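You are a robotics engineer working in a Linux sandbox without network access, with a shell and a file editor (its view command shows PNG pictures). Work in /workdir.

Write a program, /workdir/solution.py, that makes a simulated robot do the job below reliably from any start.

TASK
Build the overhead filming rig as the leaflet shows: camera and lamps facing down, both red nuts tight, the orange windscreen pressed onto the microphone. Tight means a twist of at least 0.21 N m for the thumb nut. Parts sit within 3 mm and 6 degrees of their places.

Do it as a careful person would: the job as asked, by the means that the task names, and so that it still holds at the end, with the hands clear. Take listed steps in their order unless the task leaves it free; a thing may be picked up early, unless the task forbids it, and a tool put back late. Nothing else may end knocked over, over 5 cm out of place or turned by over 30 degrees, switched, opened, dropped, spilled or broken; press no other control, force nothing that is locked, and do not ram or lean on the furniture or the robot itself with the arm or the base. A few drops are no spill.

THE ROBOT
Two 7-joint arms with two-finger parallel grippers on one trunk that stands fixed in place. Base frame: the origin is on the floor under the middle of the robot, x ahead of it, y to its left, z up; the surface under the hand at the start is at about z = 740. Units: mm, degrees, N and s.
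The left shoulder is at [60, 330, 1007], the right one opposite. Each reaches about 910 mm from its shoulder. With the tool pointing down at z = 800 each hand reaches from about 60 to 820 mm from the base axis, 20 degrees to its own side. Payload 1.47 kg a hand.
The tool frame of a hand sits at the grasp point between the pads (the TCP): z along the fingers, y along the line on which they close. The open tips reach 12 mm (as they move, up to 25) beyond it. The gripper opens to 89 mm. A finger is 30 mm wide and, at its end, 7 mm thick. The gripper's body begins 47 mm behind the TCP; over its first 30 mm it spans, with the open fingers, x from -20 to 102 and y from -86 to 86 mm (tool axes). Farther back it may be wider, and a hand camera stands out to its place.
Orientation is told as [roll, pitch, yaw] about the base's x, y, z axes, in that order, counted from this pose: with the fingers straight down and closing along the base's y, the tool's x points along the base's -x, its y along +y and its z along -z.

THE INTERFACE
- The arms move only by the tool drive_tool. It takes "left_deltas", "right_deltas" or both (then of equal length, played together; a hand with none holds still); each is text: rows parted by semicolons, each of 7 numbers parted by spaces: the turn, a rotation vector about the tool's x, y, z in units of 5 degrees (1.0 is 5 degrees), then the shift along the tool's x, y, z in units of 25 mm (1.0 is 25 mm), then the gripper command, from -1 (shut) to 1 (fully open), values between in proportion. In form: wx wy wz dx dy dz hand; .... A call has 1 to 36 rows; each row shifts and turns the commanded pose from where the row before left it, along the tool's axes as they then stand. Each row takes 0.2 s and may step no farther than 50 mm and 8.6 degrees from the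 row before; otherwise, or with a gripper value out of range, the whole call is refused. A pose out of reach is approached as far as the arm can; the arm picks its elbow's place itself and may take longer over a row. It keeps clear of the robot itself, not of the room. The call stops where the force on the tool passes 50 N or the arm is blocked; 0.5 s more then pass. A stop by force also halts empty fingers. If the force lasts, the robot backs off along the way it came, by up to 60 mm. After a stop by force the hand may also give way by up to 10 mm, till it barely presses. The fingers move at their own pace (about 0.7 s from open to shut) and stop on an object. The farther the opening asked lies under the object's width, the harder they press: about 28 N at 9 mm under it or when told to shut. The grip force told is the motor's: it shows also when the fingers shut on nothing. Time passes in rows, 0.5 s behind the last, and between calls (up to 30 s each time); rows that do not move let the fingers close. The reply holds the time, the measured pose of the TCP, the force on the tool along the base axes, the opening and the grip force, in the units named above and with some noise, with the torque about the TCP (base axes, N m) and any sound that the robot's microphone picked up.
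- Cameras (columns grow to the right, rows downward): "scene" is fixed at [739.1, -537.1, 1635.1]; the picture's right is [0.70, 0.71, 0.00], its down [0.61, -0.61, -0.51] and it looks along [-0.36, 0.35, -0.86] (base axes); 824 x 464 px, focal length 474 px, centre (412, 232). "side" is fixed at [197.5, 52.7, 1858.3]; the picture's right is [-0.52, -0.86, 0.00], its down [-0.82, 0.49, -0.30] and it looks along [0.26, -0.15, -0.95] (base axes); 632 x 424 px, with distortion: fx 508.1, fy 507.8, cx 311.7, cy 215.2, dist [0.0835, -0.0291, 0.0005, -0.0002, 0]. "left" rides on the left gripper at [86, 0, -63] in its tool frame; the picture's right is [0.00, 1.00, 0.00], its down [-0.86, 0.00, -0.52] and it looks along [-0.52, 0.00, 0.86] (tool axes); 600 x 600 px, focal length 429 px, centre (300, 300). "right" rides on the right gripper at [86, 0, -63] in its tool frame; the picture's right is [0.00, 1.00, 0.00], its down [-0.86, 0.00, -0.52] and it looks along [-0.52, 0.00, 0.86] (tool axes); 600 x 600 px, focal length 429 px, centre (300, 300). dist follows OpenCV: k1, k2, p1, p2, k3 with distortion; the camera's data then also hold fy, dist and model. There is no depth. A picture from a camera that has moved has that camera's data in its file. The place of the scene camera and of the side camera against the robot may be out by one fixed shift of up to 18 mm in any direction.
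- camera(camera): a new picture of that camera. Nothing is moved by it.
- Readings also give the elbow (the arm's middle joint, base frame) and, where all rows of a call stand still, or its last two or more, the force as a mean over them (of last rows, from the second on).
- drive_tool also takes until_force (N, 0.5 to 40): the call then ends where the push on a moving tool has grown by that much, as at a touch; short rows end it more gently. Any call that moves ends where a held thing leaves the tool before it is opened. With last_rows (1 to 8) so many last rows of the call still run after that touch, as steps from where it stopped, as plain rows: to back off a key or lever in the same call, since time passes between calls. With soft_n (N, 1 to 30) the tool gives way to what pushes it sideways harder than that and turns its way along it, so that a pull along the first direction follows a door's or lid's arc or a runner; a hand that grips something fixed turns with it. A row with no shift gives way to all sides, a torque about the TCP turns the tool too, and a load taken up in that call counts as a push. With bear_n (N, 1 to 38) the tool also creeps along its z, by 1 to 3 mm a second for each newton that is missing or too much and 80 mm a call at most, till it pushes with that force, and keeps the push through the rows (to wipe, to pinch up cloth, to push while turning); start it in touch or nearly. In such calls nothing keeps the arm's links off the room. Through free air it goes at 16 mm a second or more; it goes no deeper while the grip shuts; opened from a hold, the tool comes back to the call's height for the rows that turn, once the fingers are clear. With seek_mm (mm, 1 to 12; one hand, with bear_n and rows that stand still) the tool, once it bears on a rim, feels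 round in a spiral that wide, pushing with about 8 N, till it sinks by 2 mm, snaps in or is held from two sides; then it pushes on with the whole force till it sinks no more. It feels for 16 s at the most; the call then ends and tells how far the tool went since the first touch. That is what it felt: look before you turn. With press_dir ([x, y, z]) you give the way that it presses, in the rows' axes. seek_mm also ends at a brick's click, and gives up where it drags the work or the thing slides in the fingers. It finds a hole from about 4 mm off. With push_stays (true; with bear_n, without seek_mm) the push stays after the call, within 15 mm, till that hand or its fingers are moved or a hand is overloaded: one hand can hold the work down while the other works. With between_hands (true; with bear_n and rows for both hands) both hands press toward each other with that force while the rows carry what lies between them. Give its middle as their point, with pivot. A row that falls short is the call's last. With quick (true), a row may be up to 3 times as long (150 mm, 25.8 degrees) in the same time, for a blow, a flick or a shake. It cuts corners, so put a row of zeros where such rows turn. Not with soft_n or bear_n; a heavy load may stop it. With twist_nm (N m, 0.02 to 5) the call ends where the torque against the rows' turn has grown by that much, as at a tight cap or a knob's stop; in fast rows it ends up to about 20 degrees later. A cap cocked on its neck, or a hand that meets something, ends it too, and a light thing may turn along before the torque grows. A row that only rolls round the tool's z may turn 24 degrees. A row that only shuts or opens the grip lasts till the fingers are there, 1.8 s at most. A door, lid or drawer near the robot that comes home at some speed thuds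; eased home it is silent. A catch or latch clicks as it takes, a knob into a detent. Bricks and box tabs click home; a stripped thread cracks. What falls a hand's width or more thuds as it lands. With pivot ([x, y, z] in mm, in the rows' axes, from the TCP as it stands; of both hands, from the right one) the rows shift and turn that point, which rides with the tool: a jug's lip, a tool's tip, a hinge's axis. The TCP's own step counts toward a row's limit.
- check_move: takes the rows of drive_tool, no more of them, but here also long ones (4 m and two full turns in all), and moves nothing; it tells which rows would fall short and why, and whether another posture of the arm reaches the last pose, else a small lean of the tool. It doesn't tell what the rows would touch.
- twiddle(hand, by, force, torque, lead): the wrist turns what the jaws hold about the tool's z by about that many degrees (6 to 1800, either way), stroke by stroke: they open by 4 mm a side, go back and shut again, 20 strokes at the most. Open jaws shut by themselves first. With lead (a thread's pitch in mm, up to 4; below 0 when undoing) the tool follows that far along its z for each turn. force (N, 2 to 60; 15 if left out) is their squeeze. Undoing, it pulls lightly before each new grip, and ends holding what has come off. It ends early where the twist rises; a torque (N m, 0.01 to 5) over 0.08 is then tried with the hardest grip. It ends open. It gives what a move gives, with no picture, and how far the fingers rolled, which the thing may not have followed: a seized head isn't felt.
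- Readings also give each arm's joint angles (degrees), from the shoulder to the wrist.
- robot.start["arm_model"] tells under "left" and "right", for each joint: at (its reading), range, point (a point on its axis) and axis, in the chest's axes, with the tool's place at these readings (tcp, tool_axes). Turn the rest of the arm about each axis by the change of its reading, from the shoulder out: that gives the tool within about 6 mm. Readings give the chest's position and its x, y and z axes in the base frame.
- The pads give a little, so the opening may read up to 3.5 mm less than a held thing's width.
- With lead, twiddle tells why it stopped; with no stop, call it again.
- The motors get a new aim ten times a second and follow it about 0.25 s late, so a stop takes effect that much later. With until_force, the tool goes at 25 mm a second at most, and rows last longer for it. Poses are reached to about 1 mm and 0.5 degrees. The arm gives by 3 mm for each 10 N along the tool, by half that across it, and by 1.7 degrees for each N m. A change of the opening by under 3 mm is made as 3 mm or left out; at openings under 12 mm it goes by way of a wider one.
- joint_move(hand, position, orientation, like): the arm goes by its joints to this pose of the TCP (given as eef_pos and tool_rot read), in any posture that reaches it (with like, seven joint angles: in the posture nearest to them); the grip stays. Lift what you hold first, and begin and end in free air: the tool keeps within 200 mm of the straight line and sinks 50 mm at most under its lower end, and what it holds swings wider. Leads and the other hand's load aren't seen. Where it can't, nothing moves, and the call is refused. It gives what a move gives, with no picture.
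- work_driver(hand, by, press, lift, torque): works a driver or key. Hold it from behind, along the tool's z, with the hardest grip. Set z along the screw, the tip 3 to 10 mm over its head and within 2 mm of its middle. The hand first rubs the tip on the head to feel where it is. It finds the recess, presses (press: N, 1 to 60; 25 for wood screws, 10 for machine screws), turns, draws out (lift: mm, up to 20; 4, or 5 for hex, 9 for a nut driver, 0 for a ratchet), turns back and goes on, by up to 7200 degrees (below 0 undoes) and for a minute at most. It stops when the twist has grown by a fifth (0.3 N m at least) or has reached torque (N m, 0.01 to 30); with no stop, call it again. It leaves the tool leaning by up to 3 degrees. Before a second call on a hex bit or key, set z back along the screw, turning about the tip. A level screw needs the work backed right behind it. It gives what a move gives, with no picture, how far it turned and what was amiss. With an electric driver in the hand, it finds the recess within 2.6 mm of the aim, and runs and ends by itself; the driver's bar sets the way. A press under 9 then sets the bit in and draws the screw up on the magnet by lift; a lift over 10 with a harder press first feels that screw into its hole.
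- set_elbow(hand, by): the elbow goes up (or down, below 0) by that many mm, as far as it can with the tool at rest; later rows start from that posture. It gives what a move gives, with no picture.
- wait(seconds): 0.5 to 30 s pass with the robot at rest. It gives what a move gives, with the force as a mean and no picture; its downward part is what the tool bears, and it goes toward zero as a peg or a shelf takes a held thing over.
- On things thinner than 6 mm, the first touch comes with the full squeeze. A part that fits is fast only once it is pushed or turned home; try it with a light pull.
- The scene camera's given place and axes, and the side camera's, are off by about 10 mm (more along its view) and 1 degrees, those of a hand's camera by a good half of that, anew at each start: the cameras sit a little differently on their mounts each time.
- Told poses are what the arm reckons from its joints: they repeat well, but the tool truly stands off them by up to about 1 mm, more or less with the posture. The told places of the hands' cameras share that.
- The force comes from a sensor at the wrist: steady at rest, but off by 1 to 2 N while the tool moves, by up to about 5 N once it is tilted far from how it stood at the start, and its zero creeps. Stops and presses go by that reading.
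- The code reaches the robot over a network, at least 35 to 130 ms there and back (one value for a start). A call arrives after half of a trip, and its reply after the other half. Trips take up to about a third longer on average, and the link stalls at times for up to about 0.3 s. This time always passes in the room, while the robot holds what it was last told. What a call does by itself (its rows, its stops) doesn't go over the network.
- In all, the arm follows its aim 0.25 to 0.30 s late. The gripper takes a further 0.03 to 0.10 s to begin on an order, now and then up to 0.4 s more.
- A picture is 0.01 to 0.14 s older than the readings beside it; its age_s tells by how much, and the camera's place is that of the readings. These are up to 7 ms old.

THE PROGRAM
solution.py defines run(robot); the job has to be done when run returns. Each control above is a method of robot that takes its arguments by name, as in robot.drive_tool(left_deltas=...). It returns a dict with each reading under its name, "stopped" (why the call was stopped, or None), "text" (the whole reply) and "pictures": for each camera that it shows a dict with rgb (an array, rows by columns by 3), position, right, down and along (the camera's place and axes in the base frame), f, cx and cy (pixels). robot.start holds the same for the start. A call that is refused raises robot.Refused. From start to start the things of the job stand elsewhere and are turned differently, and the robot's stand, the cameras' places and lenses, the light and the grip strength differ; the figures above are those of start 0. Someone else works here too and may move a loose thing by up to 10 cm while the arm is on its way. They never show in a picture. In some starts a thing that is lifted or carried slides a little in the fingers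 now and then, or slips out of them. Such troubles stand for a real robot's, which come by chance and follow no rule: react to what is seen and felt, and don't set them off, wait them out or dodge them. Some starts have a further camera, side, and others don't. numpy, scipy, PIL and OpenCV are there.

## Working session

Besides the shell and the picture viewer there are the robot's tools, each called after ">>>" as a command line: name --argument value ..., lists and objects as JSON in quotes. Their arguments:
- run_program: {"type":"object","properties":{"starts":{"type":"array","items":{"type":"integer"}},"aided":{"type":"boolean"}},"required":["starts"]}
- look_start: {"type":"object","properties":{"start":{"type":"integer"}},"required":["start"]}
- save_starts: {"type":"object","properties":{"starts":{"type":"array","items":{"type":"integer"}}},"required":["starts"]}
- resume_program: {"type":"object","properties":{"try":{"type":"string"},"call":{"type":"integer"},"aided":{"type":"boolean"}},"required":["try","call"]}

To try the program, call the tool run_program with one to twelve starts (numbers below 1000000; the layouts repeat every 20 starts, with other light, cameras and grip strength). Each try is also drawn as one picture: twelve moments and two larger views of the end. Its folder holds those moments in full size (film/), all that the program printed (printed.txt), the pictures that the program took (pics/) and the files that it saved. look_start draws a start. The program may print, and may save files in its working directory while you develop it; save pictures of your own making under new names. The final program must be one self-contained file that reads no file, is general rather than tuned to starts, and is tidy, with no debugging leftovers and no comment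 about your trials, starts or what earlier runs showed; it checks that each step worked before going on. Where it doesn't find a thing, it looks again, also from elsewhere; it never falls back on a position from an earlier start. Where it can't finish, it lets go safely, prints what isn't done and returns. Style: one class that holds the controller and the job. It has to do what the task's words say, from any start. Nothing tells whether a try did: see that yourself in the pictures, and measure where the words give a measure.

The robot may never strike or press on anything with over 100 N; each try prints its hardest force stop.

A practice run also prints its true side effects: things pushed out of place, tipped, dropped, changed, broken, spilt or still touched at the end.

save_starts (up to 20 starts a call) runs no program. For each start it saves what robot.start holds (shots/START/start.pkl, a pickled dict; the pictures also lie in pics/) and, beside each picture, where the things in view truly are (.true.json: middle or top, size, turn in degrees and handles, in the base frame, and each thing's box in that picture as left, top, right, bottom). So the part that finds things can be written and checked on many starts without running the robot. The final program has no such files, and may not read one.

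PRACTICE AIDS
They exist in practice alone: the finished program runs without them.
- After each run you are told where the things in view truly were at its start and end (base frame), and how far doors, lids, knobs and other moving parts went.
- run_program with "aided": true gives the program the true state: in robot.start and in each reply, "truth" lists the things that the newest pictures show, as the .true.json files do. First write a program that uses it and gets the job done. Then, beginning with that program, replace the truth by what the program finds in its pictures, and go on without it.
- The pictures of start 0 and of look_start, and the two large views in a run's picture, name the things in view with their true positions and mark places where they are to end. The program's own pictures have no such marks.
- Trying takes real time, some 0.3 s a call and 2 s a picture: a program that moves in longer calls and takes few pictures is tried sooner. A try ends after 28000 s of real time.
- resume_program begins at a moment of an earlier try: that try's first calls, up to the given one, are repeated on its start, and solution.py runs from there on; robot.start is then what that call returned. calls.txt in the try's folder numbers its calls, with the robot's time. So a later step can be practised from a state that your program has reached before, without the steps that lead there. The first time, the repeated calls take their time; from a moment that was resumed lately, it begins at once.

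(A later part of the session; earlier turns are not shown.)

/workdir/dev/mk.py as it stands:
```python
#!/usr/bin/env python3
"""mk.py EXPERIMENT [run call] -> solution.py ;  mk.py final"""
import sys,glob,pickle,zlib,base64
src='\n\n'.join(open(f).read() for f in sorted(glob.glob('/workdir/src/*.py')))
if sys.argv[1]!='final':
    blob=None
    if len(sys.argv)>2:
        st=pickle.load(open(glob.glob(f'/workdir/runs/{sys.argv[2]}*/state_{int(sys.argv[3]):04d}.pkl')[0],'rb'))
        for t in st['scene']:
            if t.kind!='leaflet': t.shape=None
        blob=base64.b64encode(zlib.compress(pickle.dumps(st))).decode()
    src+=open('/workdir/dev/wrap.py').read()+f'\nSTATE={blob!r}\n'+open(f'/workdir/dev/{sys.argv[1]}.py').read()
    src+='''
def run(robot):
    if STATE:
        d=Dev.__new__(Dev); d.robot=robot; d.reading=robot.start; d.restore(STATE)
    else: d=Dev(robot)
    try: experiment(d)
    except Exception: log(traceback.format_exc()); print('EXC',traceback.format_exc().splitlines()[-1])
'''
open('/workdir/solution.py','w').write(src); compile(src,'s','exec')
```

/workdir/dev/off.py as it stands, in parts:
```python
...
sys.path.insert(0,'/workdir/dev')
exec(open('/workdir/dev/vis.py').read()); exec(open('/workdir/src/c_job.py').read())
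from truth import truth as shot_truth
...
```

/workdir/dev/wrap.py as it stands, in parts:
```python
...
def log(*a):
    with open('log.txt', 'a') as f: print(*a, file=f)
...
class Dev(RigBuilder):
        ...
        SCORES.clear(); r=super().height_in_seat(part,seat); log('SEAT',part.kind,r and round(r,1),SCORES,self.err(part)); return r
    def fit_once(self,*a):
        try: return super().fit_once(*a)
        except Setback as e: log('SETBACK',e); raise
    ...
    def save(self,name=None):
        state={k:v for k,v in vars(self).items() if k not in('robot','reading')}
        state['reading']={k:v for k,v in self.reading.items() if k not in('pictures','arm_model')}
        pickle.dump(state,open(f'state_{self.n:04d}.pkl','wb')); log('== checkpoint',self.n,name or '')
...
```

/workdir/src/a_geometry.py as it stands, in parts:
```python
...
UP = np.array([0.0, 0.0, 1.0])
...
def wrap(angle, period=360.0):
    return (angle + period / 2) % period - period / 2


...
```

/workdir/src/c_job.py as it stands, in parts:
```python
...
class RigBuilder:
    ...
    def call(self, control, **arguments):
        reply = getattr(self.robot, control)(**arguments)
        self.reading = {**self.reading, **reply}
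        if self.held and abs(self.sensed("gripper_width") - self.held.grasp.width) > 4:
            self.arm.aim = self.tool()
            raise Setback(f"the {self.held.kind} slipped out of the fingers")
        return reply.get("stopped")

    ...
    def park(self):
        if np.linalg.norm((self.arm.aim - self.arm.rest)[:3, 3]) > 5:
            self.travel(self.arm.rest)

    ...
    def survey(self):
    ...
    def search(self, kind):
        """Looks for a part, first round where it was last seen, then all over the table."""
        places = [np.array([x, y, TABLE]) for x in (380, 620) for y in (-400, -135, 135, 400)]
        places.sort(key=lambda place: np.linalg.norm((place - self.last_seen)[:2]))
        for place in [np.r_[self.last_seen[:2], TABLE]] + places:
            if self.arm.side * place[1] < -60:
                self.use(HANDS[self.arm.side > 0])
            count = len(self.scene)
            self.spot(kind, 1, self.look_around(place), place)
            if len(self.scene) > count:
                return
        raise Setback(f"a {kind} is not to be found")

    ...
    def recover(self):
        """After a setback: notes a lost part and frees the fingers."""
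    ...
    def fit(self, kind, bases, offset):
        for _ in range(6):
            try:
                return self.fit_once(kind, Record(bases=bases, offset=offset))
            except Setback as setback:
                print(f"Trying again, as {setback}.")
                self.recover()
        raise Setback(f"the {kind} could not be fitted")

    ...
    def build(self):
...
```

View /workdir/v/out.png

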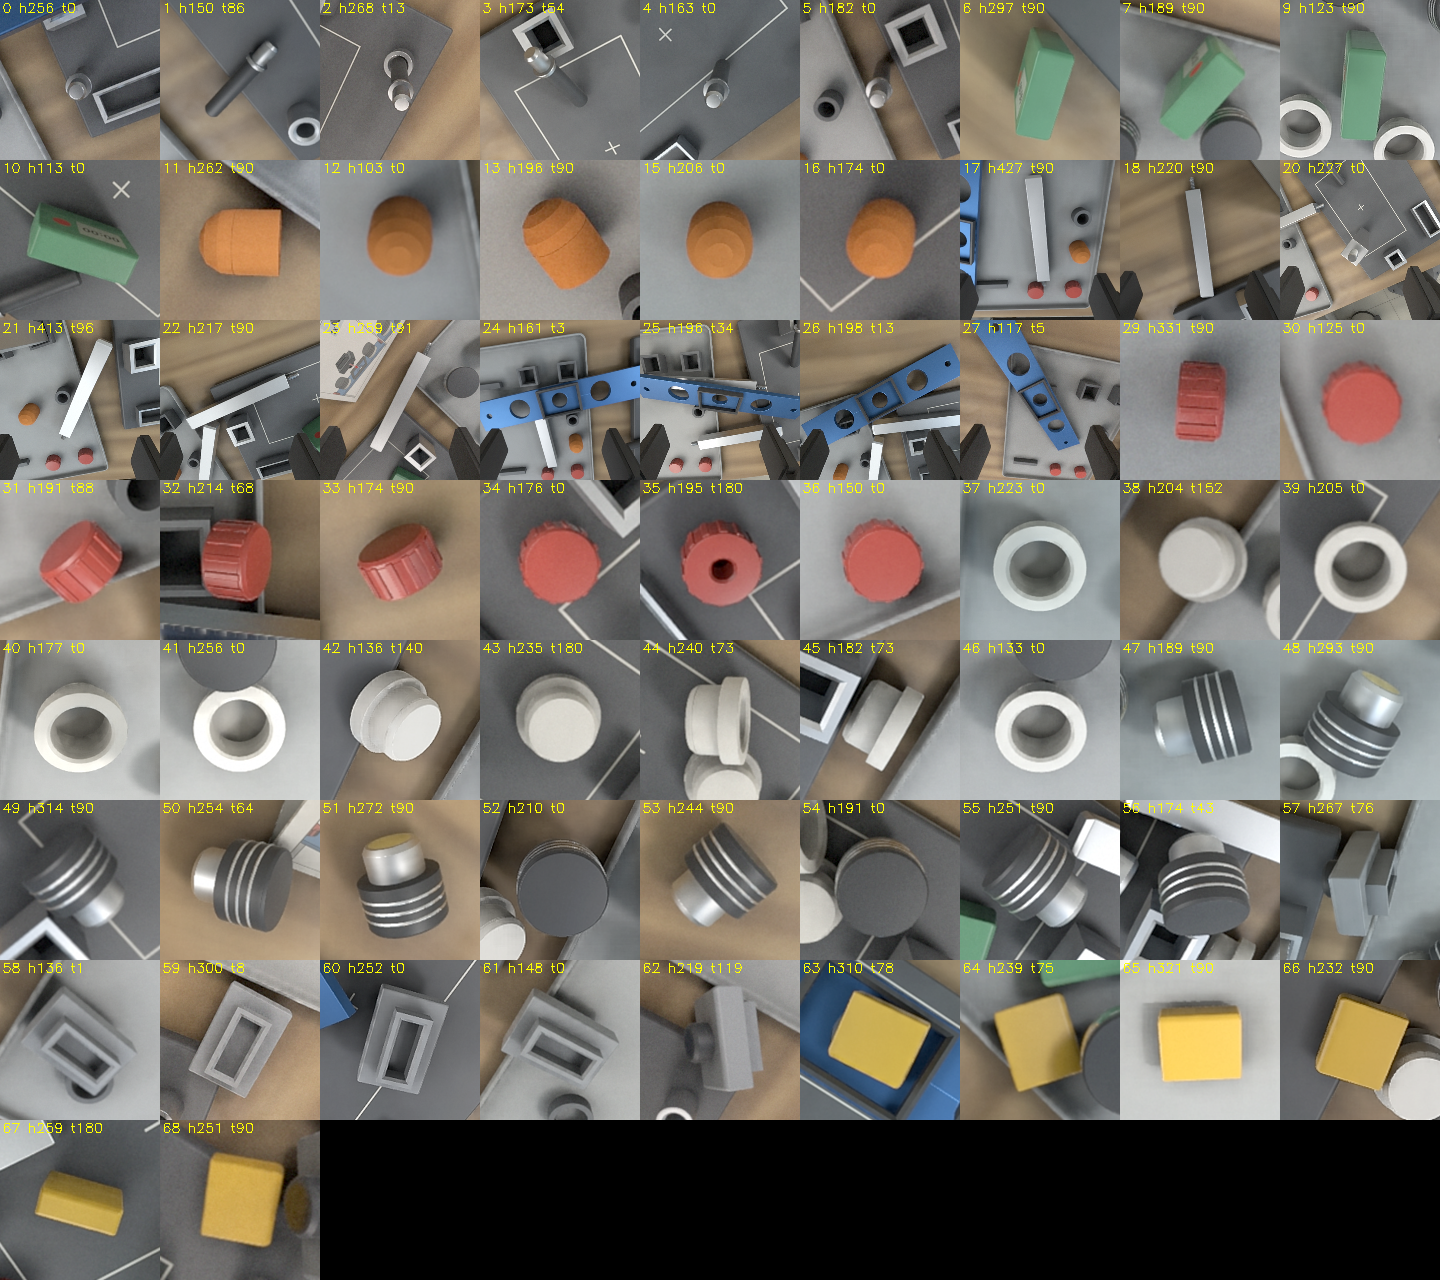

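```bash
cd /workdir && grep -B3 "^DROP" runs/025*/log.txt | cut -c6-260; cat > dev/e1.py <<'EOF'
def experiment(d):
    try:
        d.survey(); d.save('survey'); d.build(); d.park(); log('DONE')
    except Setback as e:
        log('GAVE UP',e); d.recover(); d.park()
EOF
python3 - <<'EOF'
p='/workdir/dev/wrap.py'; s=open(p).read()
s=s.replace('''    def fit_once(self,*a):''','''    def search(self,kind):
        self.call('camera',camera='scene'); log('LIES',[(t['centre'],t['tilt']) for t in self.reading.get('truth') or [] if t['name'].endswith(kind)])
        return super().search(kind)
    def fit_once(self,*a):''')
open(p,'w').write(s)
p='/workdir/src/c_job.py'; s=open(p).read()
s=s.replace("for _ in range(6):\n            try:","for _ in range(3):\n            try:").replace("+ places:","+ places[:1]:")
open(p,'w').write(s)
EOF
python3 dev/mk.py e1
```

```text
025_start13/log.txt-  #259 t339.4 r drive1  p[334.3, 335.0, 783.8] [-0.4, 9.0, -119.9] e[-2.8  3.8 10.8] F[-2.2, -3.6, 22.5] T[-0.37, -0.2, -0.06] w27.5 J[67, 56, 1, 64, -2, 50, 8]
025_start13/log.txt-  #260 t340.8 r drive4  p[332.6, 329.7, 802.6] [-0.8, 7.8, -119.8] e[ -4.5  -1.5 -10.4] F[0.0, 0.0, -0.3] T[0.0, -0.02, 0.01] w27.5 J[66, 54, 1, 65, -2, 53, 8]
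025_start13/log.txt-  #261 t341.9 r wait {'seconds': 0.5} p[332.5, 329.9, 802.8] [-0.8, 7.8, -119.8] e[0. 0. 0.] F[0.1, 0.0, -0.2] T[-0.01, 0.01, 0.01] w0.0 J[66, 54, 1, 65, -2, 53, 8]
025_start13/log.txt:DROP the nut slipped out of the fingers held for 2.5 s

025_start9/log.txt-  #95 picture
025_start9/log.txt-hold recorder 0.63 0.63 d[-0.7 -0.   0.4] r[0.  0.3 0.1] vs truth [-1.   0.2 -1. ] tilt 0
025_start9/log.txt-  #96 t155.5 r drive23  p[458.2, -21.6, 862.9] [0.1, -0.3, -114.3] e[0. 0. 0.] F[-0.4, 0.1, 0.2] T[-0.02, -0.06, 0.0] w0.0 J[15, 15, 23, 117, -8, 49, -21] stopped in row 23 (right hand): the held thing left the tool; the commanded pose 
025_start9/log.txt:DROP the recorder slipped out of the fingers held for 8.5 s

025_start9/log.txt-  #176 t264.6 l drive3 {'until_force': 10} p[523.1, 234.8, 895.8] [0.5, -0.4, 87.9] e[ 0.7 -0.4 -0.1] F[-0.1, 0.1, 0.0] T[-0.04, -0.04, 0.0] w31.6 J[13, 5, -1, 122, 0, 52, -80]
025_start9/log.txt-  #177 t265.6 l drive1  p[523.1, 234.8, 895.9] [0.4, -0.4, 87.9] e[ 0.7 -0.4  0. ] F[-0.2, 0.1, 0.1] T[-0.05, -0.05, 0.0] w20.0 J[13, 5, -1, 122, 0, 52, -80]
025_start9/log.txt-  #178 t267.2 l drive4  p[522.8, 234.7, 936.0] [0.5, -0.4, 87.9] e[0. 0. 0.] F[-0.5, 0.1, 0.4] T[-0.01, -0.03, 0.01] w7.6 J[13, 2, -1, 118, 0, 58, -80] stopped in row 4 (left hand): the held thing left the tool; the commanded pose is no
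025_start9/log.txt:DROP the post slipped out of the fingers held for 1.6 s
```

>>> run_program --starts '[40,42,43,44,45,48,49,51,52,57,58,59]'

```text
start 40: the program ran to its end; ended at 792 s after 513 calls; force stops 0; side effects: none; picture: runs/026_start40/film.png
truly, at the start (base frame, mm): filming plate middle [450.0, -28.0, 764.0], turned -176.0 degrees; camera bridge middle [477.0, 367.0, 757.0], turned 1.0 degrees; square post middle [519.0, 210.0, 833.0], turned -89.0 degrees; lamp diffuser middle [383.0, -296.0, 756.0], turned -85.0 degrees; puck lamp middle [488.0, -287.0, 764.0], turned -85.0 degrees; square post middle [521.0, 145.0, 833.0], turned -89.0 degrees; lamp diffuser middle [390.0, -371.0, 756.0], turned -85.0 degrees; puck lamp middle [494.0, -362.0, 764.0], turned -85.0 degrees; video camera middle [285.0, -324.0, 765.0], turned -85.0 degrees; camera battery middle [295.0, -439.0, 759.0], turned -85.0 degrees; sound recorder middle [449.0, -441.0, 770.0], turned 5.0 degrees; microphone middle [431.0, 143.0, 784.0], turned -89.0 degrees; thumb nut middle [294.0, 210.0, 752.0], turned -89.0 degrees; thumb nut middle [296.0, 142.0, 752.0], turned -89.0 degrees; microphone windscreen middle [379.0, 207.0, 761.0], turned -89.0 degrees; camera tray middle [395.0, -370.0, 748.0], turned -85.0 degrees
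truly, at the end (base frame, mm): filming plate middle [450.0, -28.0, 764.0], turned -176.0 degrees; camera bridge middle [452.0, -53.0, 924.0], turned -176.0 degrees; square post middle [577.0, -44.0, 845.0], turned 3.0 degrees; lamp diffuser middle [522.0, -48.0, 920.0], turned -175.0 degrees; puck lamp middle [383.0, -58.0, 937.0], turned -171.0 degrees; square post middle [328.0, -62.0, 845.0], turned 2.0 degrees; lamp diffuser middle [382.0, -58.0, 920.0], turned -156.0 degrees; puck lamp middle [522.0, -48.0, 937.0], turned -155.0 degrees; video camera middle [452.0, -54.0, 933.0], turned 4.0 degrees; camera battery middle [452.0, -53.0, 957.0], turned 4.0 degrees; sound recorder middle [540.0, 48.0, 782.0], turned 4.0 degrees; microphone middle [346.0, 35.0, 796.0], turned -26.0 degrees; thumb nut middle [328.0, -62.0, 932.0], turned -115.0 degrees; thumb nut middle [577.0, -44.0, 932.0], turned 141.0 degrees; microphone windscreen middle [345.0, 35.0, 837.0], turned 19.0 degrees; camera tray middle [395.0, -370.0, 748.0], turned -85.0 degrees

start 42: the program ran to its end; ended at 786 s after 523 calls; force stops 0; side effects: none; picture: runs/026_start42/film.png
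truly, at the start (base frame, mm): filming plate middle [574.0, 115.0, 764.0], turned 83.0 degrees; camera bridge middle [566.0, 500.0, 764.0], turned -1.0 degrees; square post middle [675.0, 414.0, 833.0], turned -91.0 degrees; lamp diffuser middle [554.0, -131.0, 756.0], turned -91.0 degrees; puck lamp middle [659.0, -133.0, 764.0], turned -91.0 degrees; square post middle [675.0, 349.0, 833.0], turned -91.0 degrees; lamp diffuser middle [553.0, -206.0, 756.0], turned -91.0 degrees; puck lamp middle [658.0, -208.0, 764.0], turned -91.0 degrees; video camera middle [454.0, -150.0, 765.0], turned -91.0 degrees; camera battery middle [452.0, -265.0, 759.0], turned -91.0 degrees; sound recorder middle [605.0, -282.0, 770.0], turned -1.0 degrees; microphone middle [585.0, 350.0, 784.0], turned -91.0 degrees; thumb nut middle [450.0, 421.0, 752.0], turned -91.0 degrees; thumb nut middle [450.0, 353.0, 752.0], turned -91.0 degrees; microphone windscreen middle [535.0, 415.0, 761.0], turned -91.0 degrees; camera tray middle [558.0, -206.0, 748.0], turned -91.0 degrees
truly, at the end (base frame, mm): filming plate middle [574.0, 115.0, 764.0], turned 83.0 degrees; camera bridge middle [549.0, 119.0, 924.0], turned -98.0 degrees; square post middle [565.0, 242.0, 845.0], turned -99.0 degrees; lamp diffuser middle [559.0, 188.0, 920.0], turned 7.0 degrees; puck lamp middle [541.0, 49.0, 937.0], turned 22.0 degrees; square post middle [533.0, -5.0, 845.0], turned 171.0 degrees; lamp diffuser middle [541.0, 49.0, 920.0], turned 22.0 degrees; puck lamp middle [559.0, 188.0, 937.0], turned 6.0 degrees; video camera middle [550.0, 119.0, 933.0], turned -98.0 degrees; camera battery middle [550.0, 119.0, 957.0], turned -98.0 degrees; sound recorder middle [631.0, 12.0, 782.0], turned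 82.0 degrees; microphone middle [656.0, 205.0, 796.0], turned -98.0 degrees; thumb nut middle [533.0, -5.0, 932.0], turned -144.0 degrees; thumb nut middle [565.0, 242.0, 932.0], turned -114.0 degrees; microphone windscreen middle [656.0, 205.0, 837.0], turned -113.0 degrees; frame tray middle [566.0, 435.0, 754.0], turned -91.0 degrees

start 43: the program ran to its end; ended at 570 s after 349 calls; force stops 0; side effects: none; picture: runs/026_start43/film.png
truly, at the start (base frame, mm): filming plate middle [633.0, 75.0, 764.0], turned -178.0 degrees; camera bridge middle [496.0, 448.0, 764.0], turned -10.0 degrees; square post middle [542.0, 342.0, 833.0], turned -91.0 degrees; lamp diffuser middle [451.0, -206.0, 756.0], turned -90.0 degrees; puck lamp middle [556.0, -206.0, 764.0], turned -90.0 degrees; square post middle [541.0, 277.0, 833.0], turned -91.0 degrees; lamp diffuser middle [451.0, -281.0, 756.0], turned -90.0 degrees; puck lamp middle [556.0, -281.0, 764.0], turned -90.0 degrees; video camera middle [351.0, -227.0, 765.0], turned -90.0 degrees; camera battery middle [351.0, -342.0, 759.0], turned -90.0 degrees; sound recorder middle [504.0, -356.0, 770.0], turned 0.0 degrees; microphone middle [451.0, 278.0, 784.0], turned -91.0 degrees; thumb nut middle [317.0, 350.0, 752.0], turned -91.0 degrees; thumb nut middle [316.0, 282.0, 752.0], turned -91.0 degrees; microphone windscreen middle [402.0, 344.0, 761.0], turned -91.0 degrees; camera tray middle [456.0, -281.0, 748.0], turned -90.0 degrees
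truly, at the end (base frame, mm): filming plate middle [633.0, 75.0, 764.0], turned -178.0 degrees; camera bridge middle [634.0, 50.0, 924.0], turned -178.0 degrees; square post middle [510.0, 45.0, 845.0], turned -87.0 degrees; lamp diffuser middle [451.0, -206.0, 756.0], turned -90.0 degrees; puck lamp middle [556.0, -206.0, 764.0], turned -90.0 degrees; square post middle [759.0, 55.0, 845.0], turned 2.0 degrees; lamp diffuser middle [451.0, -281.0, 756.0], turned -90.0 degrees; puck lamp middle [556.0, -281.0, 764.0], turned -90.0 degrees; video camera middle [351.0, -227.0, 765.0], turned -90.0 degrees; camera battery middle [351.0, -342.0, 759.0], turned -90.0 degrees; sound recorder middle [725.0, 148.0, 782.0], turned 2.0 degrees; microphone middle [531.0, 141.0, 796.0], turned 2.0 degrees; thumb nut middle [759.0, 55.0, 934.0], turned -51.0 degrees; thumb nut middle [316.0, 282.0, 752.0], turned -91.0 degrees; microphone windscreen middle [530.0, 141.0, 837.0], turned -129.0 degrees; frame tray middle [433.0, 363.0, 754.0], turned -91.0 degrees
Trying again, as the nut is no longer on its stud.
Trying again, as the nut is no longer where it was.
Trying again, as a nut is not to be found.

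start 44: the program ran to its end; ended at 780 s after 509 calls; force stops 0; side effects: none; picture: runs/026_start44/film.png
truly, at the start (base frame, mm): filming plate middle [451.0, -71.0, 764.0], turned -11.0 degrees; camera bridge middle [449.0, 328.0, 764.0], turned -11.0 degrees; square post middle [565.0, 231.0, 833.0], turned -84.0 degrees; lamp diffuser middle [446.0, -269.0, 756.0], turned -91.0 degrees; puck lamp middle [551.0, -271.0, 764.0], turned -91.0 degrees; square post middle [572.0, 167.0, 833.0], turned -84.0 degrees; lamp diffuser middle [445.0, -344.0, 756.0], turned -91.0 degrees; puck lamp middle [550.0, -346.0, 764.0], turned -91.0 degrees; video camera middle [346.0, -287.0, 765.0], turned -91.0 degrees; camera battery middle [344.0, -402.0, 759.0], turned -91.0 degrees; sound recorder middle [497.0, -420.0, 770.0], turned -1.0 degrees; microphone middle [482.0, 158.0, 784.0], turned -84.0 degrees; thumb nut middle [341.0, 214.0, 752.0], turned -84.0 degrees; thumb nut middle [348.0, 146.0, 752.0], turned -84.0 degrees; microphone windscreen middle [426.0, 217.0, 761.0], turned -84.0 degrees; camera tray middle [450.0, -344.0, 748.0], turned -91.0 degrees
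truly, at the end (base frame, mm): filming plate middle [451.0, -71.0, 764.0], turned -11.0 degrees; camera bridge middle [455.0, -47.0, 924.0], turned 169.0 degrees; square post middle [578.0, -70.0, 845.0], turned -102.0 degrees; lamp diffuser middle [525.0, -60.0, 920.0], turned -56.0 degrees; puck lamp middle [525.0, -60.0, 937.0], turned -57.0 degrees; square post middle [333.0, -22.0, 845.0], turned -102.0 degrees; lamp diffuser middle [387.0, -33.0, 920.0], turned -57.0 degrees; puck lamp middle [387.0, -32.0, 937.0], turned -57.0 degrees; video camera middle [456.0, -46.0, 933.0], turned -11.0 degrees; camera battery middle [456.0, -46.0, 957.0], turned -11.0 degrees; sound recorder middle [344.0, -122.0, 782.0], turned -11.0 degrees; microphone middle [535.0, -159.0, 796.0], turned -105.0 degrees; thumb nut middle [333.0, -22.0, 932.0], turned -110.0 degrees; thumb nut middle [578.0, -70.0, 932.0], turned 55.0 degrees; microphone windscreen middle [535.0, -159.0, 837.0], turned 85.0 degrees; camera tray middle [450.0, -344.0, 748.0], turned -91.0 degrees

start 45: the program ran to its end; ended at 805 s after 524 calls; force stops 0; side effects: none; picture: runs/026_start45/film.png
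truly, at the start (base frame, mm): filming plate middle [501.0, 27.0, 764.0], turned -97.0 degrees; camera bridge middle [556.0, 458.0, 761.0], turned 158.0 degrees; square post middle [605.0, 308.0, 833.0], turned -91.0 degrees; lamp diffuser middle [495.0, -235.0, 756.0], turned -87.0 degrees; puck lamp middle [600.0, -229.0, 764.0], turned -87.0 degrees; square post middle [604.0, 243.0, 833.0], turned -91.0 degrees; lamp diffuser middle [499.0, -309.0, 756.0], turned -87.0 degrees; puck lamp middle [604.0, -304.0, 764.0], turned -87.0 degrees; video camera middle [396.0, -259.0, 765.0], turned -87.0 degrees; camera battery middle [402.0, -374.0, 759.0], turned -87.0 degrees; sound recorder middle [556.0, -382.0, 770.0], turned 3.0 degrees; microphone middle [514.0, 245.0, 784.0], turned -91.0 degrees; thumb nut middle [380.0, 318.0, 752.0], turned -91.0 degrees; thumb nut middle [379.0, 250.0, 752.0], turned -91.0 degrees; microphone windscreen middle [465.0, 311.0, 761.0], turned -91.0 degrees; camera tray middle [504.0, -309.0, 748.0], turned -87.0 degrees
truly, at the end (base frame, mm): filming plate middle [501.0, 27.0, 764.0], turned -97.0 degrees; camera bridge middle [526.0, 24.0, 924.0], turned 83.0 degrees; square post middle [510.0, -100.0, 845.0], turned 171.0 degrees; lamp diffuser middle [517.0, -45.0, 920.0], turned -79.0 degrees; puck lamp middle [517.0, -45.0, 937.0], turned 26.0 degrees; square post middle [541.0, 148.0, 845.0], turned -98.0 degrees; lamp diffuser middle [535.0, 94.0, 920.0], turned -110.0 degrees; puck lamp middle [536.0, 94.0, 937.0], turned 11.0 degrees; video camera middle [527.0, 24.0, 933.0], turned -97.0 degrees; camera battery middle [527.0, 25.0, 957.0], turned 83.0 degrees; sound recorder middle [444.0, 130.0, 782.0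], turned 83.0 degrees; microphone middle [419.0, -63.0, 796.0], turned -128.0 degrees; thumb nut middle [510.0, -100.0, 932.0], turned 175.0 degrees; thumb nut middle [541.0, 148.0, 932.0], turned -143.0 degrees; microphone windscreen middle [419.0, -63.0, 837.0], turned 127.0 degrees; frame tray middle [496.0, 330.0, 754.0], turned -92.0 degrees
Trying again, as the nut is no longer where it was.

start 48: the program ran to its end; ended at 859 s after 542 calls; force stops 0; side effects: none; picture: runs/026_start48/film.png
truly, at the start (base frame, mm): filming plate middle [629.0, -73.0, 764.0], turned -93.0 degrees; camera bridge middle [552.0, 353.0, 761.0], turned 1.0 degrees; square post middle [709.0, 211.0, 833.0], turned -89.0 degrees; lamp diffuser middle [598.0, -315.0, 756.0], turned -89.0 degrees; puck lamp middle [703.0, -312.0, 764.0], turned -89.0 degrees; square post middle [710.0, 146.0, 833.0], turned -89.0 degrees; lamp diffuser middle [600.0, -390.0, 756.0], turned -89.0 degrees; puck lamp middle [705.0, -387.0, 764.0], turned -89.0 degrees; video camera middle [499.0, -337.0, 765.0], turned -89.0 degrees; camera battery middle [502.0, -452.0, 759.0], turned -89.0 degrees; sound recorder middle [655.0, -463.0, 770.0], turned 1.0 degrees; microphone middle [620.0, 144.0, 784.0], turned -89.0 degrees; thumb nut middle [484.0, 211.0, 752.0], turned -89.0 degrees; thumb nut middle [485.0, 143.0, 752.0], turned -89.0 degrees; microphone windscreen middle [569.0, 208.0, 761.0], turned -89.0 degrees; frame tray middle [598.0, 229.0, 754.0], turned -89.0 degrees
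truly, at the end (base frame, mm): filming plate middle [629.0, -73.0, 764.0], turned -93.0 degrees; camera bridge middle [655.0, -73.0, 924.0], turned -93.0 degrees; square post middle [660.0, 51.0, 845.0], turned -4.0 degrees; lamp diffuser middle [658.0, -3.0, 920.0], turned 28.0 degrees; puck lamp middle [658.0, -3.0, 937.0], turned -1.0 degrees; square post middle [648.0, -199.0, 845.0], turned -4.0 degrees; lamp diffuser middle [652.0, -143.0, 920.0], turned -61.0 degrees; puck lamp middle [652.0, -143.0, 937.0], turned -76.0 degrees; video camera middle [655.0, -73.0, 933.0], turned 87.0 degrees; camera battery middle [655.0, -72.0, 957.0], turned 87.0 degrees; sound recorder middle [564.0, 26.0, 782.0], turned 88.0 degrees; microphone middle [554.0, -169.0, 796.0], turned -48.0 degrees; thumb nut middle [660.0, 51.0, 932.0], turned 135.0 degrees; thumb nut middle [648.0, -199.0, 932.0], turned 136.0 degrees; microphone windscreen middle [554.0, -169.0, 836.0], turned -153.0 degrees; camera tray middle [605.0, -390.0, 748.0], turned -89.0 degrees
Trying again, as the windscreen is no longer where it was.

start 49: the program ran to its end; ended at 829 s after 530 calls; force stops 0; side effects: none; picture: runs/026_start49/film.png
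truly, at the start (base frame, mm): filming plate middle [444.0, 19.0, 764.0], turned -88.0 degrees; camera bridge middle [467.0, 441.0, 762.0], turned -157.0 degrees; square post middle [525.0, 301.0, 833.0], turned -92.0 degrees; lamp diffuser middle [403.0, -218.0, 756.0], turned -90.0 degrees; puck lamp middle [508.0, -218.0, 764.0], turned -90.0 degrees; square post middle [522.0, 236.0, 833.0], turned -92.0 degrees; lamp diffuser middle [403.0, -293.0, 756.0], turned -90.0 degrees; puck lamp middle [508.0, -293.0, 764.0], turned -90.0 degrees; video camera middle [303.0, -238.0, 765.0], turned -90.0 degrees; camera battery middle [303.0, -353.0, 759.0], turned -90.0 degrees; sound recorder middle [456.0, -368.0, 770.0], turned 0.0 degrees; microphone middle [433.0, 239.0, 784.0], turned -92.0 degrees; thumb nut middle [301.0, 315.0, 752.0], turned -92.0 degrees; thumb nut middle [298.0, 247.0, 752.0], turned -92.0 degrees; microphone windscreen middle [385.0, 307.0, 761.0], turned -92.0 degrees; camera tray middle [408.0, -293.0, 748.0], turned -90.0 degrees
truly, at the end (base frame, mm): filming plate middle [444.0, 19.0, 764.0], turned -88.0 degrees; camera bridge middle [468.0, 19.0, 924.0], turned -88.0 degrees; square post middle [465.0, 145.0, 845.0], turned 180.0 degrees; lamp diffuser middle [467.0, 90.0, 920.0], turned 32.0 degrees; puck lamp middle [471.0, -51.0, 937.0], turned 31.0 degrees; square post middle [472.0, -105.0, 845.0], turned -90.0 degrees; lamp diffuser middle [470.0, -51.0, 920.0], turned 48.0 degrees; puck lamp middle [467.0, 90.0, 937.0], turned 50.0 degrees; video camera middle [468.0, 19.0, 933.0], turned -88.0 degrees; camera battery middle [469.0, 18.0, 957.0], turned -88.0 degrees; sound recorder middle [371.0, 112.0, 782.0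], turned 92.0 degrees; microphone middle [376.0, -83.0, 796.0], turned -149.0 degrees; thumb nut middle [472.0, -105.0, 932.0], turned 91.0 degrees; thumb nut middle [465.0, 145.0, 932.0], turned -123.0 degrees; microphone windscreen middle [376.0, -83.0, 837.0], turned -149.0 degrees; frame tray middle [416.0, 325.0, 754.0], turned -92.0 degrees

start 51: the program ran to its end; ended at 802 s after 536 calls; force stops 0; side effects: none; picture: runs/026_start51/film.png
truly, at the start (base frame, mm): filming plate middle [526.0, 63.0, 764.0], turned -89.0 degrees; camera bridge middle [678.0, 382.0, 757.0], turned -94.0 degrees; square post middle [606.0, 396.0, 833.0], turned -94.0 degrees; lamp diffuser middle [501.0, -195.0, 756.0], turned -89.0 degrees; puck lamp middle [606.0, -194.0, 764.0], turned -89.0 degrees; square post middle [602.0, 331.0, 833.0], turned -94.0 degrees; lamp diffuser middle [502.0, -270.0, 756.0], turned -89.0 degrees; puck lamp middle [607.0, -269.0, 764.0], turned -89.0 degrees; video camera middle [402.0, -217.0, 765.0], turned -89.0 degrees; camera battery middle [403.0, -332.0, 759.0], turned -89.0 degrees; sound recorder middle [556.0, -344.0, 770.0], turned 1.0 degrees; microphone middle [512.0, 337.0, 784.0], turned -94.0 degrees; thumb nut middle [382.0, 415.0, 752.0], turned -94.0 degrees; thumb nut middle [378.0, 347.0, 752.0], turned -94.0 degrees; microphone windscreen middle [467.0, 405.0, 761.0], turned -94.0 degrees; camera tray middle [507.0, -270.0, 748.0], turned -89.0 degrees
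truly, at the end (base frame, mm): filming plate middle [526.0, 63.0, 764.0], turned -89.0 degrees; camera bridge middle [551.0, 63.0, 924.0], turned -89.0 degrees; square post middle [554.0, -62.0, 845.0], turned 90.0 degrees; lamp diffuser middle [553.0, -7.0, 920.0], turned 33.0 degrees; puck lamp middle [549.0, 133.0, 937.0], turned 2.0 degrees; square post middle [549.0, 188.0, 845.0], turned 90.0 degrees; lamp diffuser middle [549.0, 133.0, 920.0], turned -117.0 degrees; puck lamp middle [553.0, -7.0, 937.0], turned 47.0 degrees; video camera middle [550.0, 63.0, 933.0], turned -89.0 degrees; camera battery middle [550.0, 63.0, 957.0], turned 91.0 degrees; sound recorder middle [454.0, 156.0, 782.0], turned 91.0 degrees; microphone middle [458.0, -39.0, 796.0], turned -124.0 degrees; thumb nut middle [554.0, -62.0, 932.0], turned -136.0 degrees; thumb nut middle [549.0, 188.0, 932.0], turned -122.0 degrees; microphone windscreen middle [458.0, -39.0, 837.0], turned -152.0 degrees; frame tray middle [498.0, 423.0, 754.0], turned -94.0 degrees
Trying again, as the microphone slipped out of the fingers.

start 52: the program ran to its end; ended at 788 s after 516 calls; force stops 0; side effects: none; picture: runs/026_start52/film.png
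truly, at the start (base frame, mm): filming plate middle [585.0, -38.0, 764.0], turned -94.0 degrees; camera bridge middle [523.0, 399.0, 763.0], turned -24.0 degrees; square post middle [655.0, 263.0, 833.0], turned -92.0 degrees; lamp diffuser middle [553.0, -274.0, 756.0], turned -92.0 degrees; puck lamp middle [658.0, -278.0, 764.0], turned -92.0 degrees; square post middle [653.0, 198.0, 833.0], turned -92.0 degrees; lamp diffuser middle [550.0, -349.0, 756.0], turned -92.0 degrees; puck lamp middle [655.0, -353.0, 764.0], turned -92.0 degrees; video camera middle [453.0, -290.0, 765.0], turned -92.0 degrees; camera battery middle [448.0, -405.0, 759.0], turned -92.0 degrees; sound recorder middle [601.0, -426.0, 770.0], turned -2.0 degrees; microphone middle [563.0, 201.0, 784.0], turned -92.0 degrees; thumb nut middle [430.0, 275.0, 752.0], turned -92.0 degrees; thumb nut middle [428.0, 207.0, 752.0], turned -92.0 degrees; microphone windscreen middle [515.0, 268.0, 761.0], turned -92.0 degrees; camera tray middle [555.0, -349.0, 748.0], turned -92.0 degrees
truly, at the end (base frame, mm): filming plate middle [585.0, -38.0, 764.0], turned -94.0 degrees; camera bridge middle [612.0, -40.0, 924.0], turned -94.0 degrees; square post middle [620.0, 84.0, 845.0], turned 174.0 degrees; lamp diffuser middle [617.0, 30.0, 920.0], turned 23.0 degrees; puck lamp middle [607.0, -109.0, 937.0], turned 39.0 degrees; square post middle [601.0, -165.0, 845.0], turned -6.0 degrees; lamp diffuser middle [607.0, -109.0, 920.0], turned 39.0 degrees; puck lamp middle [618.0, 30.0, 937.0], turned 39.0 degrees; video camera middle [612.0, -39.0, 933.0], turned -94.0 degrees; camera battery middle [613.0, -39.0, 957.0], turned 86.0 degrees; sound recorder middle [523.0, 62.0, 782.0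], turned 86.0 degrees; microphone middle [508.0, -132.0, 796.0], turned -124.0 degrees; thumb nut middle [620.0, 84.0, 932.0], turned 114.0 degrees; thumb nut middle [602.0, -165.0, 932.0], turned 131.0 degrees; microphone windscreen middle [508.0, -133.0, 837.0], turned 99.0 degrees; camera tray middle [555.0, -349.0, 748.0], turned -92.0 degrees

start 57: the program ran to its end; ended at 856 s after 535 calls; force stops 0; side effects: none; picture: runs/026_start57/film.png
truly, at the start (base frame, mm): filming plate middle [591.0, -108.0, 764.0], turned 166.0 degrees; camera bridge middle [566.0, 339.0, 764.0], turned 1.0 degrees; square post middle [709.0, 242.0, 833.0], turned -89.0 degrees; lamp diffuser middle [600.0, -325.0, 756.0], turned -89.0 degrees; puck lamp middle [705.0, -324.0, 764.0], turned -89.0 degrees; square post middle [710.0, 177.0, 833.0], turned -89.0 degrees; lamp diffuser middle [601.0, -400.0, 756.0], turned -89.0 degrees; puck lamp middle [706.0, -399.0, 764.0], turned -89.0 degrees; video camera middle [500.0, -346.0, 765.0], turned -89.0 degrees; camera battery middle [502.0, -461.0, 759.0], turned -89.0 degrees; sound recorder middle [655.0, -474.0, 770.0], turned 1.0 degrees; microphone middle [621.0, 176.0, 784.0], turned -89.0 degrees; thumb nut middle [484.0, 243.0, 752.0], turned -89.0 degrees; thumb nut middle [485.0, 175.0, 752.0], turned -89.0 degrees; microphone windscreen middle [569.0, 240.0, 761.0], turned -89.0 degrees; camera tray middle [606.0, -400.0, 748.0], turned -89.0 degrees
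truly, at the end (base frame, mm): filming plate middle [591.0, -108.0, 764.0], turned 166.0 degrees; camera bridge middle [585.0, -133.0, 924.0], turned 166.0 degrees; square post middle [464.0, -102.0, 845.0], turned -16.0 degrees; lamp diffuser middle [653.0, -150.0, 920.0], turned -58.0 degrees; puck lamp middle [653.0, -150.0, 937.0], turned -58.0 degrees; square post middle [706.0, -162.0, 845.0], turned -14.0 degrees; lamp diffuser middle [517.0, -117.0, 920.0], turned -44.0 degrees; puck lamp middle [517.0, -116.0, 937.0], turned -43.0 degrees; video camera middle [585.0, -133.0, 933.0], turned -14.0 degrees; camera battery middle [585.0, -132.0, 957.0], turned -14.0 degrees; sound recorder middle [700.0, -63.0, 782.0], turned -14.0 degrees; microphone middle [511.0, -16.0, 796.0], turned -14.0 degrees; thumb nut middle [706.0, -162.0, 932.0], turned -147.0 degrees; thumb nut middle [464.0, -102.0, 932.0], turned -132.0 degrees; microphone windscreen middle [511.0, -16.0, 837.0], turned -13.0 degrees; camera tray middle [606.0, -400.0, 748.0], turned -89.0 degrees
Trying again, as the nut is no longer where it was.

start 58: the program ran to its end; ended at 665 s after 413 calls; force stops 0; side effects: none; picture: runs/026_start58/film.png
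truly, at the start (base frame, mm): filming plate middle [652.0, 74.0, 764.0], turned 7.0 degrees; camera bridge middle [575.0, 453.0, 763.0], turned 178.0 degrees; square post middle [727.0, 320.0, 833.0], turned -90.0 degrees; lamp diffuser middle [594.0, -254.0, 756.0], turned -88.0 degrees; puck lamp middle [698.0, -250.0, 764.0], turned -88.0 degrees; square post middle [727.0, 255.0, 833.0], turned -90.0 degrees; lamp diffuser middle [596.0, -329.0, 756.0], turned -88.0 degrees; puck lamp middle [701.0, -325.0, 764.0], turned -88.0 degrees; video camera middle [494.0, -277.0, 765.0], turned -88.0 degrees; camera battery middle [498.0, -392.0, 759.0], turned -88.0 degrees; sound recorder middle [651.0, -402.0, 770.0], turned 2.0 degrees; microphone middle [637.0, 256.0, 784.0], turned -90.0 degrees; thumb nut middle [502.0, 327.0, 752.0], turned -90.0 degrees; thumb nut middle [502.0, 259.0, 752.0], turned -90.0 degrees; microphone windscreen middle [587.0, 321.0, 761.0], turned -90.0 degrees; frame tray middle [617.0, 341.0, 754.0], turned -90.0 degrees
truly, at the end (base frame, mm): filming plate middle [652.0, 74.0, 764.0], turned 7.0 degrees; camera bridge middle [757.0, 207.0, 768.0], turned -5.0 degrees; square post middle [525.0, 83.0, 845.0], turned -173.0 degrees; lamp diffuser middle [594.0, -254.0, 756.0], turned -88.0 degrees; puck lamp middle [698.0, -250.0, 764.0], turned -88.0 degrees; square post middle [874.0, 117.0, 760.0], turned -90.0 degrees; lamp diffuser middle [596.0, -329.0, 756.0], turned -88.0 degrees; puck lamp middle [701.0, -325.0, 764.0], turned -88.0 degrees; video camera middle [494.0, -277.0, 765.0], turned -88.0 degrees; camera battery middle [498.0, -392.0, 759.0], turned -88.0 degrees; sound recorder middle [567.0, -7.0, 782.0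], turned 7.0 degrees; microphone middle [760.0, 17.0, 796.0], turned -68.0 degrees; thumb nut middle [882.0, 203.0, 769.0], turned 173.0 degrees; thumb nut middle [501.0, 260.0, 752.0], turned -90.0 degrees; microphone windscreen middle [760.0, 17.0, 837.0], turned 172.0 degrees; camera tray middle [601.0, -328.0, 748.0], turned -88.0 degrees
Trying again, as the nut does not go all the way into its seat.
Trying again, as the nut is no longer on its stud.
Trying again, as the nut is no longer where it was.

start 59: the program ran to its end; ended at 800 s after 454 calls; force stops 0; side effects: none; picture: runs/026_start59/film.png
truly, at the start (base frame, mm): filming plate middle [626.0, -27.0, 764.0], turned -94.0 degrees; camera bridge middle [683.0, 398.0, 763.0], turned 13.0 degrees; square post middle [702.0, 260.0, 833.0], turned -90.0 degrees; lamp diffuser middle [600.0, -256.0, 756.0], turned -89.0 degrees; puck lamp middle [705.0, -255.0, 764.0], turned -89.0 degrees; square post middle [702.0, 195.0, 833.0], turned -90.0 degrees; lamp diffuser middle [600.0, -331.0, 756.0], turned -89.0 degrees; puck lamp middle [705.0, -330.0, 764.0], turned -89.0 degrees; video camera middle [500.0, -277.0, 765.0], turned -89.0 degrees; camera battery middle [501.0, -392.0, 759.0], turned -89.0 degrees; sound recorder middle [654.0, -406.0, 770.0], turned 1.0 degrees; microphone middle [612.0, 194.0, 784.0], turned -90.0 degrees; thumb nut middle [477.0, 263.0, 752.0], turned -90.0 degrees; thumb nut middle [477.0, 195.0, 752.0], turned -90.0 degrees; microphone windscreen middle [562.0, 259.0, 761.0], turned -90.0 degrees; camera tray middle [605.0, -331.0, 748.0], turned -89.0 degrees
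truly, at the end (base frame, mm): filming plate middle [621.0, -30.0, 764.0], turned -96.0 degrees; camera bridge middle [647.0, -32.0, 924.0], turned 84.0 degrees; square post middle [658.0, 92.0, 845.0], turned -96.0 degrees; lamp diffuser middle [600.0, -256.0, 756.0], turned -89.0 degrees; puck lamp middle [705.0, -255.0, 764.0], turned -89.0 degrees; square post middle [633.0, -157.0, 845.0], turned -6.0 degrees; lamp diffuser middle [600.0, -331.0, 756.0], turned -89.0 degrees; puck lamp middle [705.0, -330.0, 764.0], turned -89.0 degrees; video camera middle [500.0, -277.0, 765.0], turned -89.0 degrees; camera battery middle [501.0, -392.0, 759.0], turned -89.0 degrees; sound recorder middle [561.0, 71.0, 782.0], turned 84.0 degrees; microphone middle [542.0, -123.0, 796.0], turned -36.0 degrees; thumb nut middle [633.0, -157.0, 932.0], turned -150.0 degrees; thumb nut middle [658.0, 92.0, 932.0], turned -109.0 degrees; microphone windscreen middle [542.0, -123.0, 837.0], turned -36.0 degrees; camera tray middle [605.0, -331.0, 748.0], turned -89.0 degrees
Trying again, as the fingers missed the nut.
Trying again, as the nut is no longer where it was.
Trying again, as the nut did not stay in its seat.
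Trying again, as a nut is not to be found.
Trying again, as a nut is not to be found.
```

```bash
cd /workdir && cat > dev/cl <<'EOF'
#!/bin/bash
# cl run from to : compact call lines
/workdir/dev/lg $1 | awk -v a=$2 -v b=$3 '/^  #/{n=substr($1,2)+0} n>=a&&n<=b' | sed -E "s/ t[0-9.]+ / /; s/\{'press_dir[^}]*//; s/'press_dir[^]]*\]//; s/, /,/g; s/ +/ /g; s/ J\[[^]]*\]//; s/stopped in row/STOP/; s/\((left|right) hand\)//" | cut -c1-${4:-170}
EOF
chmod +x dev/cl; dev/ls 026_start43 150 | sed -n '/checkpoint.*bridge/,$p' | head -12; dev/lg 026_start43 | grep -n -B14 "no longer on its stud" | cut -c1-60 | head -1; n=$(dev/lg 026_start43 | grep -B1 "no longer on its stud" | head -1 | awk '{print substr($1,2)}'); dev/cl 026_start43 $((n-22)) $((n+8))
```

```text
== checkpoint 202 bridge
PLAN nut right w 28 tilt 37 1.5s
track nut True [0.61, 0.57] [317.5 350.1 743.1] [  0.   0. -60.] moved [-0.2 -0.4  0. ] [0. 0. 0.] 
hold nut 0.46 0.6 d[-0.2 -0.   0.3] r[-0.1 -1.4  0.3] 
hold nut 0.37 0.52 d[ 0.3 -0.1  2. ] r[-0.1 -0.   0.2] 
track plate True [0.78, 0.78] [633.1  74.3 756. ] [   0.     0.  -177.9] moved [-0.8 -0.5 -0.1] [-0.  -0.  -0.2] 
track bridge True [0.62, 0.72] [635.3  48.9 915.2] [-1.1 -0.2  2.5] moved [ 0.6 -0.1 -0.8] [-1.2 -0.3  0.1] 
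SHORT nut 1.7
SETBACK the nut is no longer on its stud
PLAN nut left w 28 tilt 30 1.2s
track nut False [0.01, 0.22] [743.5  36.1 964. ] [  0.   -0.2 137.8] moved [0. 0. 0.] [-0. -0. -0.] 
SETBACK the nut is no longer where it was
350-  #311 t511.4 r drive1  p[760.8, 59.5, 967.8] [0.6, 37.5
 #302 r drive1 p[760.0,61.7,965.5] [0.3,37.1,163.8] e[8.3 4.5 6.7] F[0.8,-0.2,-0.3] T[0.0,0.09,-0.03] w38.0
 #303 r drive12 p[766.1,51.3,966.5] [0.0,36.9,-108.2] e[9. 4.6 7.7] F[0.5,0.1,0.0] T[0.02,0.1,0.07] w38.0
 #304 r drive1 p[764.7,52.0,967.4] [-0.1,37.0,-108.1] e[7.6 5.3 8.6] F[-2.3,0.0,0.7] T[0.03,0.1,0.08] w28.1
 #305 r drive11 {'twist_nm': 0.15} p[760.3,59.9,967.7] [0.6,37.3,164.0] e[8.6 2.7 8.9] F[1.5,-2.8,2.1] T[-0.18,0.05,0.03] w28.1
 #306 r drive1 p[760.3,61.3,966.0] [0.2,37.0,163.8] e[8.6 4.1 7.2] F[0.8,-0.3,0.0] T[0.0,0.11,-0.02] w38.0
 #307 r drive1 p[759.8,61.7,965.9] [0.2,37.0,163.8] e[8.1 4.5 7.4] F[0.8,-0.3,-0.2] T[0.01,0.09,-0.01] w38.0
 #308 r drive12 p[766.0,51.9,966.9] [0.1,36.8,-108.1] e[8.9 5.2 8.4] F[0.2,0.2,0.2] T[0.01,0.08,0.05] w38.0
 #309 r drive1 p[764.9,52.8,967.6] [0.0,36.8,-108.1] e[7.8 6.1 9.1] F[-2.3,0.4,0.9] T[0.0,0.1,0.02] w27.5
 #310 r drive11 {'twist_nm': 0.15} p[760.5,59.9,967.9] [0.6,37.6,164.0] e[8.8 2.7 9.4] F[1.5,-3.8,3.7] T[-0.17,0.09,0.02] w26.8
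 #311 r drive1 p[760.8,59.5,967.8] [0.6,37.5,163.9] e[9.1 2.3 9.3] F[0.8,-0.2,-0.1] T[0.02,0.09,0.0] w38.3
 #312 r drive1 p[760.1,61.8,966.0] [0.2,37.2,163.7] e[8.4 4.6 7.8] F[0.8,-0.1,-0.1] T[0.01,0.1,0.0] w38.3
 #313 r drive12 p[766.2,52.3,967.2] [0.5,36.8,-108.0] e[9.1 5.6 9. ] F[0.0,0.2,0.0] T[0.03,0.06,0.03] w38.3
 #314 r drive1 p[765.2,53.2,967.7] [0.3,36.8,-108.0] e[8.1 6.5 9.5] F[-2.9,0.2,1.2] T[0.02,0.12,0.04] w27.2
 #315 r drive11 {'twist_nm': 0.15} p[760.5,59.6,967.9] [0.8,37.4,164.2] e[8.8 2.4 9.7] F[1.5,-3.0,3.0] T[-0.24,0.1,0.02] w26.8
 #316 r drive1 p[760.6,59.4,967.7] [0.8,37.4,164.1] e[8.9 2.2 9.5] F[0.9,-0.1,-0.1] T[0.02,0.1,-0.02] w37.6
 #317 r drive1 p[760.2,62.3,965.8] [0.0,37.1,163.6] e[8.5 5.1 8. ] F[0.8,-0.3,0.1] T[0.02,0.1,-0.01] w37.6
 #318 r drive12 p[767.1,52.9,967.7] [0.5,36.8,-108.0] e[10. 6.2 9.9] F[0.6,0.3,0.2] T[0.02,0.08,0.05] w37.6
 #319 r drive1 p[765.8,54.0,967.6] [0.2,36.8,-108.1] e[8.7 7.3 9.8] F[-3.4,0.1,1.7] T[-0.02,0.11,0.02] w26.8
 #320 r drive11 {'twist_nm': 0.15} p[760.9,62.6,970.5] [-0.2,37.6,163.7] e[ 9.2 5.4 12.7] F[1.4,-0.2,5.0] T[-0.02,0.05,-0.02] w0.0
 #321 r drive1 p[760.8,62.3,970.4] [0.0,37.6,163.7] e[ 9.1 5.1 12.6] F[0.8,0.1,0.6] T[0.01,0.12,-0.02] w38.0
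 #322 r drive1 p[760.9,62.4,970.5] [-0.1,37.6,163.7] e[ 9.2 5.2 13. ] F[0.9,0.1,0.0] T[0.0,0.12,-0.03] w38.0 right hand out of reach,approached as far as the arm can: row
 #323 r drive12 p[766.6,52.1,971.0] [1.0,37.3,-107.5] e[ 9.5 5.4 13.5] F[0.6,0.1,0.1] T[-0.01,0.06,0.05] w38.0
 #324 r drive1 p[766.6,52.2,970.8] [0.9,37.3,-107.5] e[ 9.5 5.5 13.3] F[0.5,0.0,0.1] T[0.0,0.07,0.05] w0.0
SETBACK the nut is no longer on its stud
PLAN nut left w 28 tilt 30 1.2s
 #325 r joint p[369.8,-400.4,1120.1] [0.0,0.2,-179.8] e[-0.2 -0.4 0.1] F[0.6,-0.3,0.2] T[0.06,0.1,0.0] w0.0
 #326 l drive1 p[370.2,399.8,1119.9] [-0.3,0.1,180.0] e[ 0.2 -0.2 -0.1] F[0.3,0.1,0.1] T[-0.01,0.05,0.0] w40.0
 #327 l joint p[739.7,39.3,1040.2] [0.0,29.7,137.8] e[ 0.1 -0.4 0.2] F[-0.2,-0.2,0.2] T[0.04,-0.03,0.05] w40.0
 #329 picture
track nut False [0.01,0.22] [743.5 36.1 964. ] [ 0. -0.2 137.8] moved [0. 0. 0.] [-0. -0. -0.] 
SETBACK the nut is no longer where it was
LIES []
 #331 l joint p[610.9,49.5,1108.4] [-4.3,36.5,150.3] e[-0.5 0.4 0. ] F[0.4,-0.1,0.0] T[0.02,0.05,-0.01] w40.0
```

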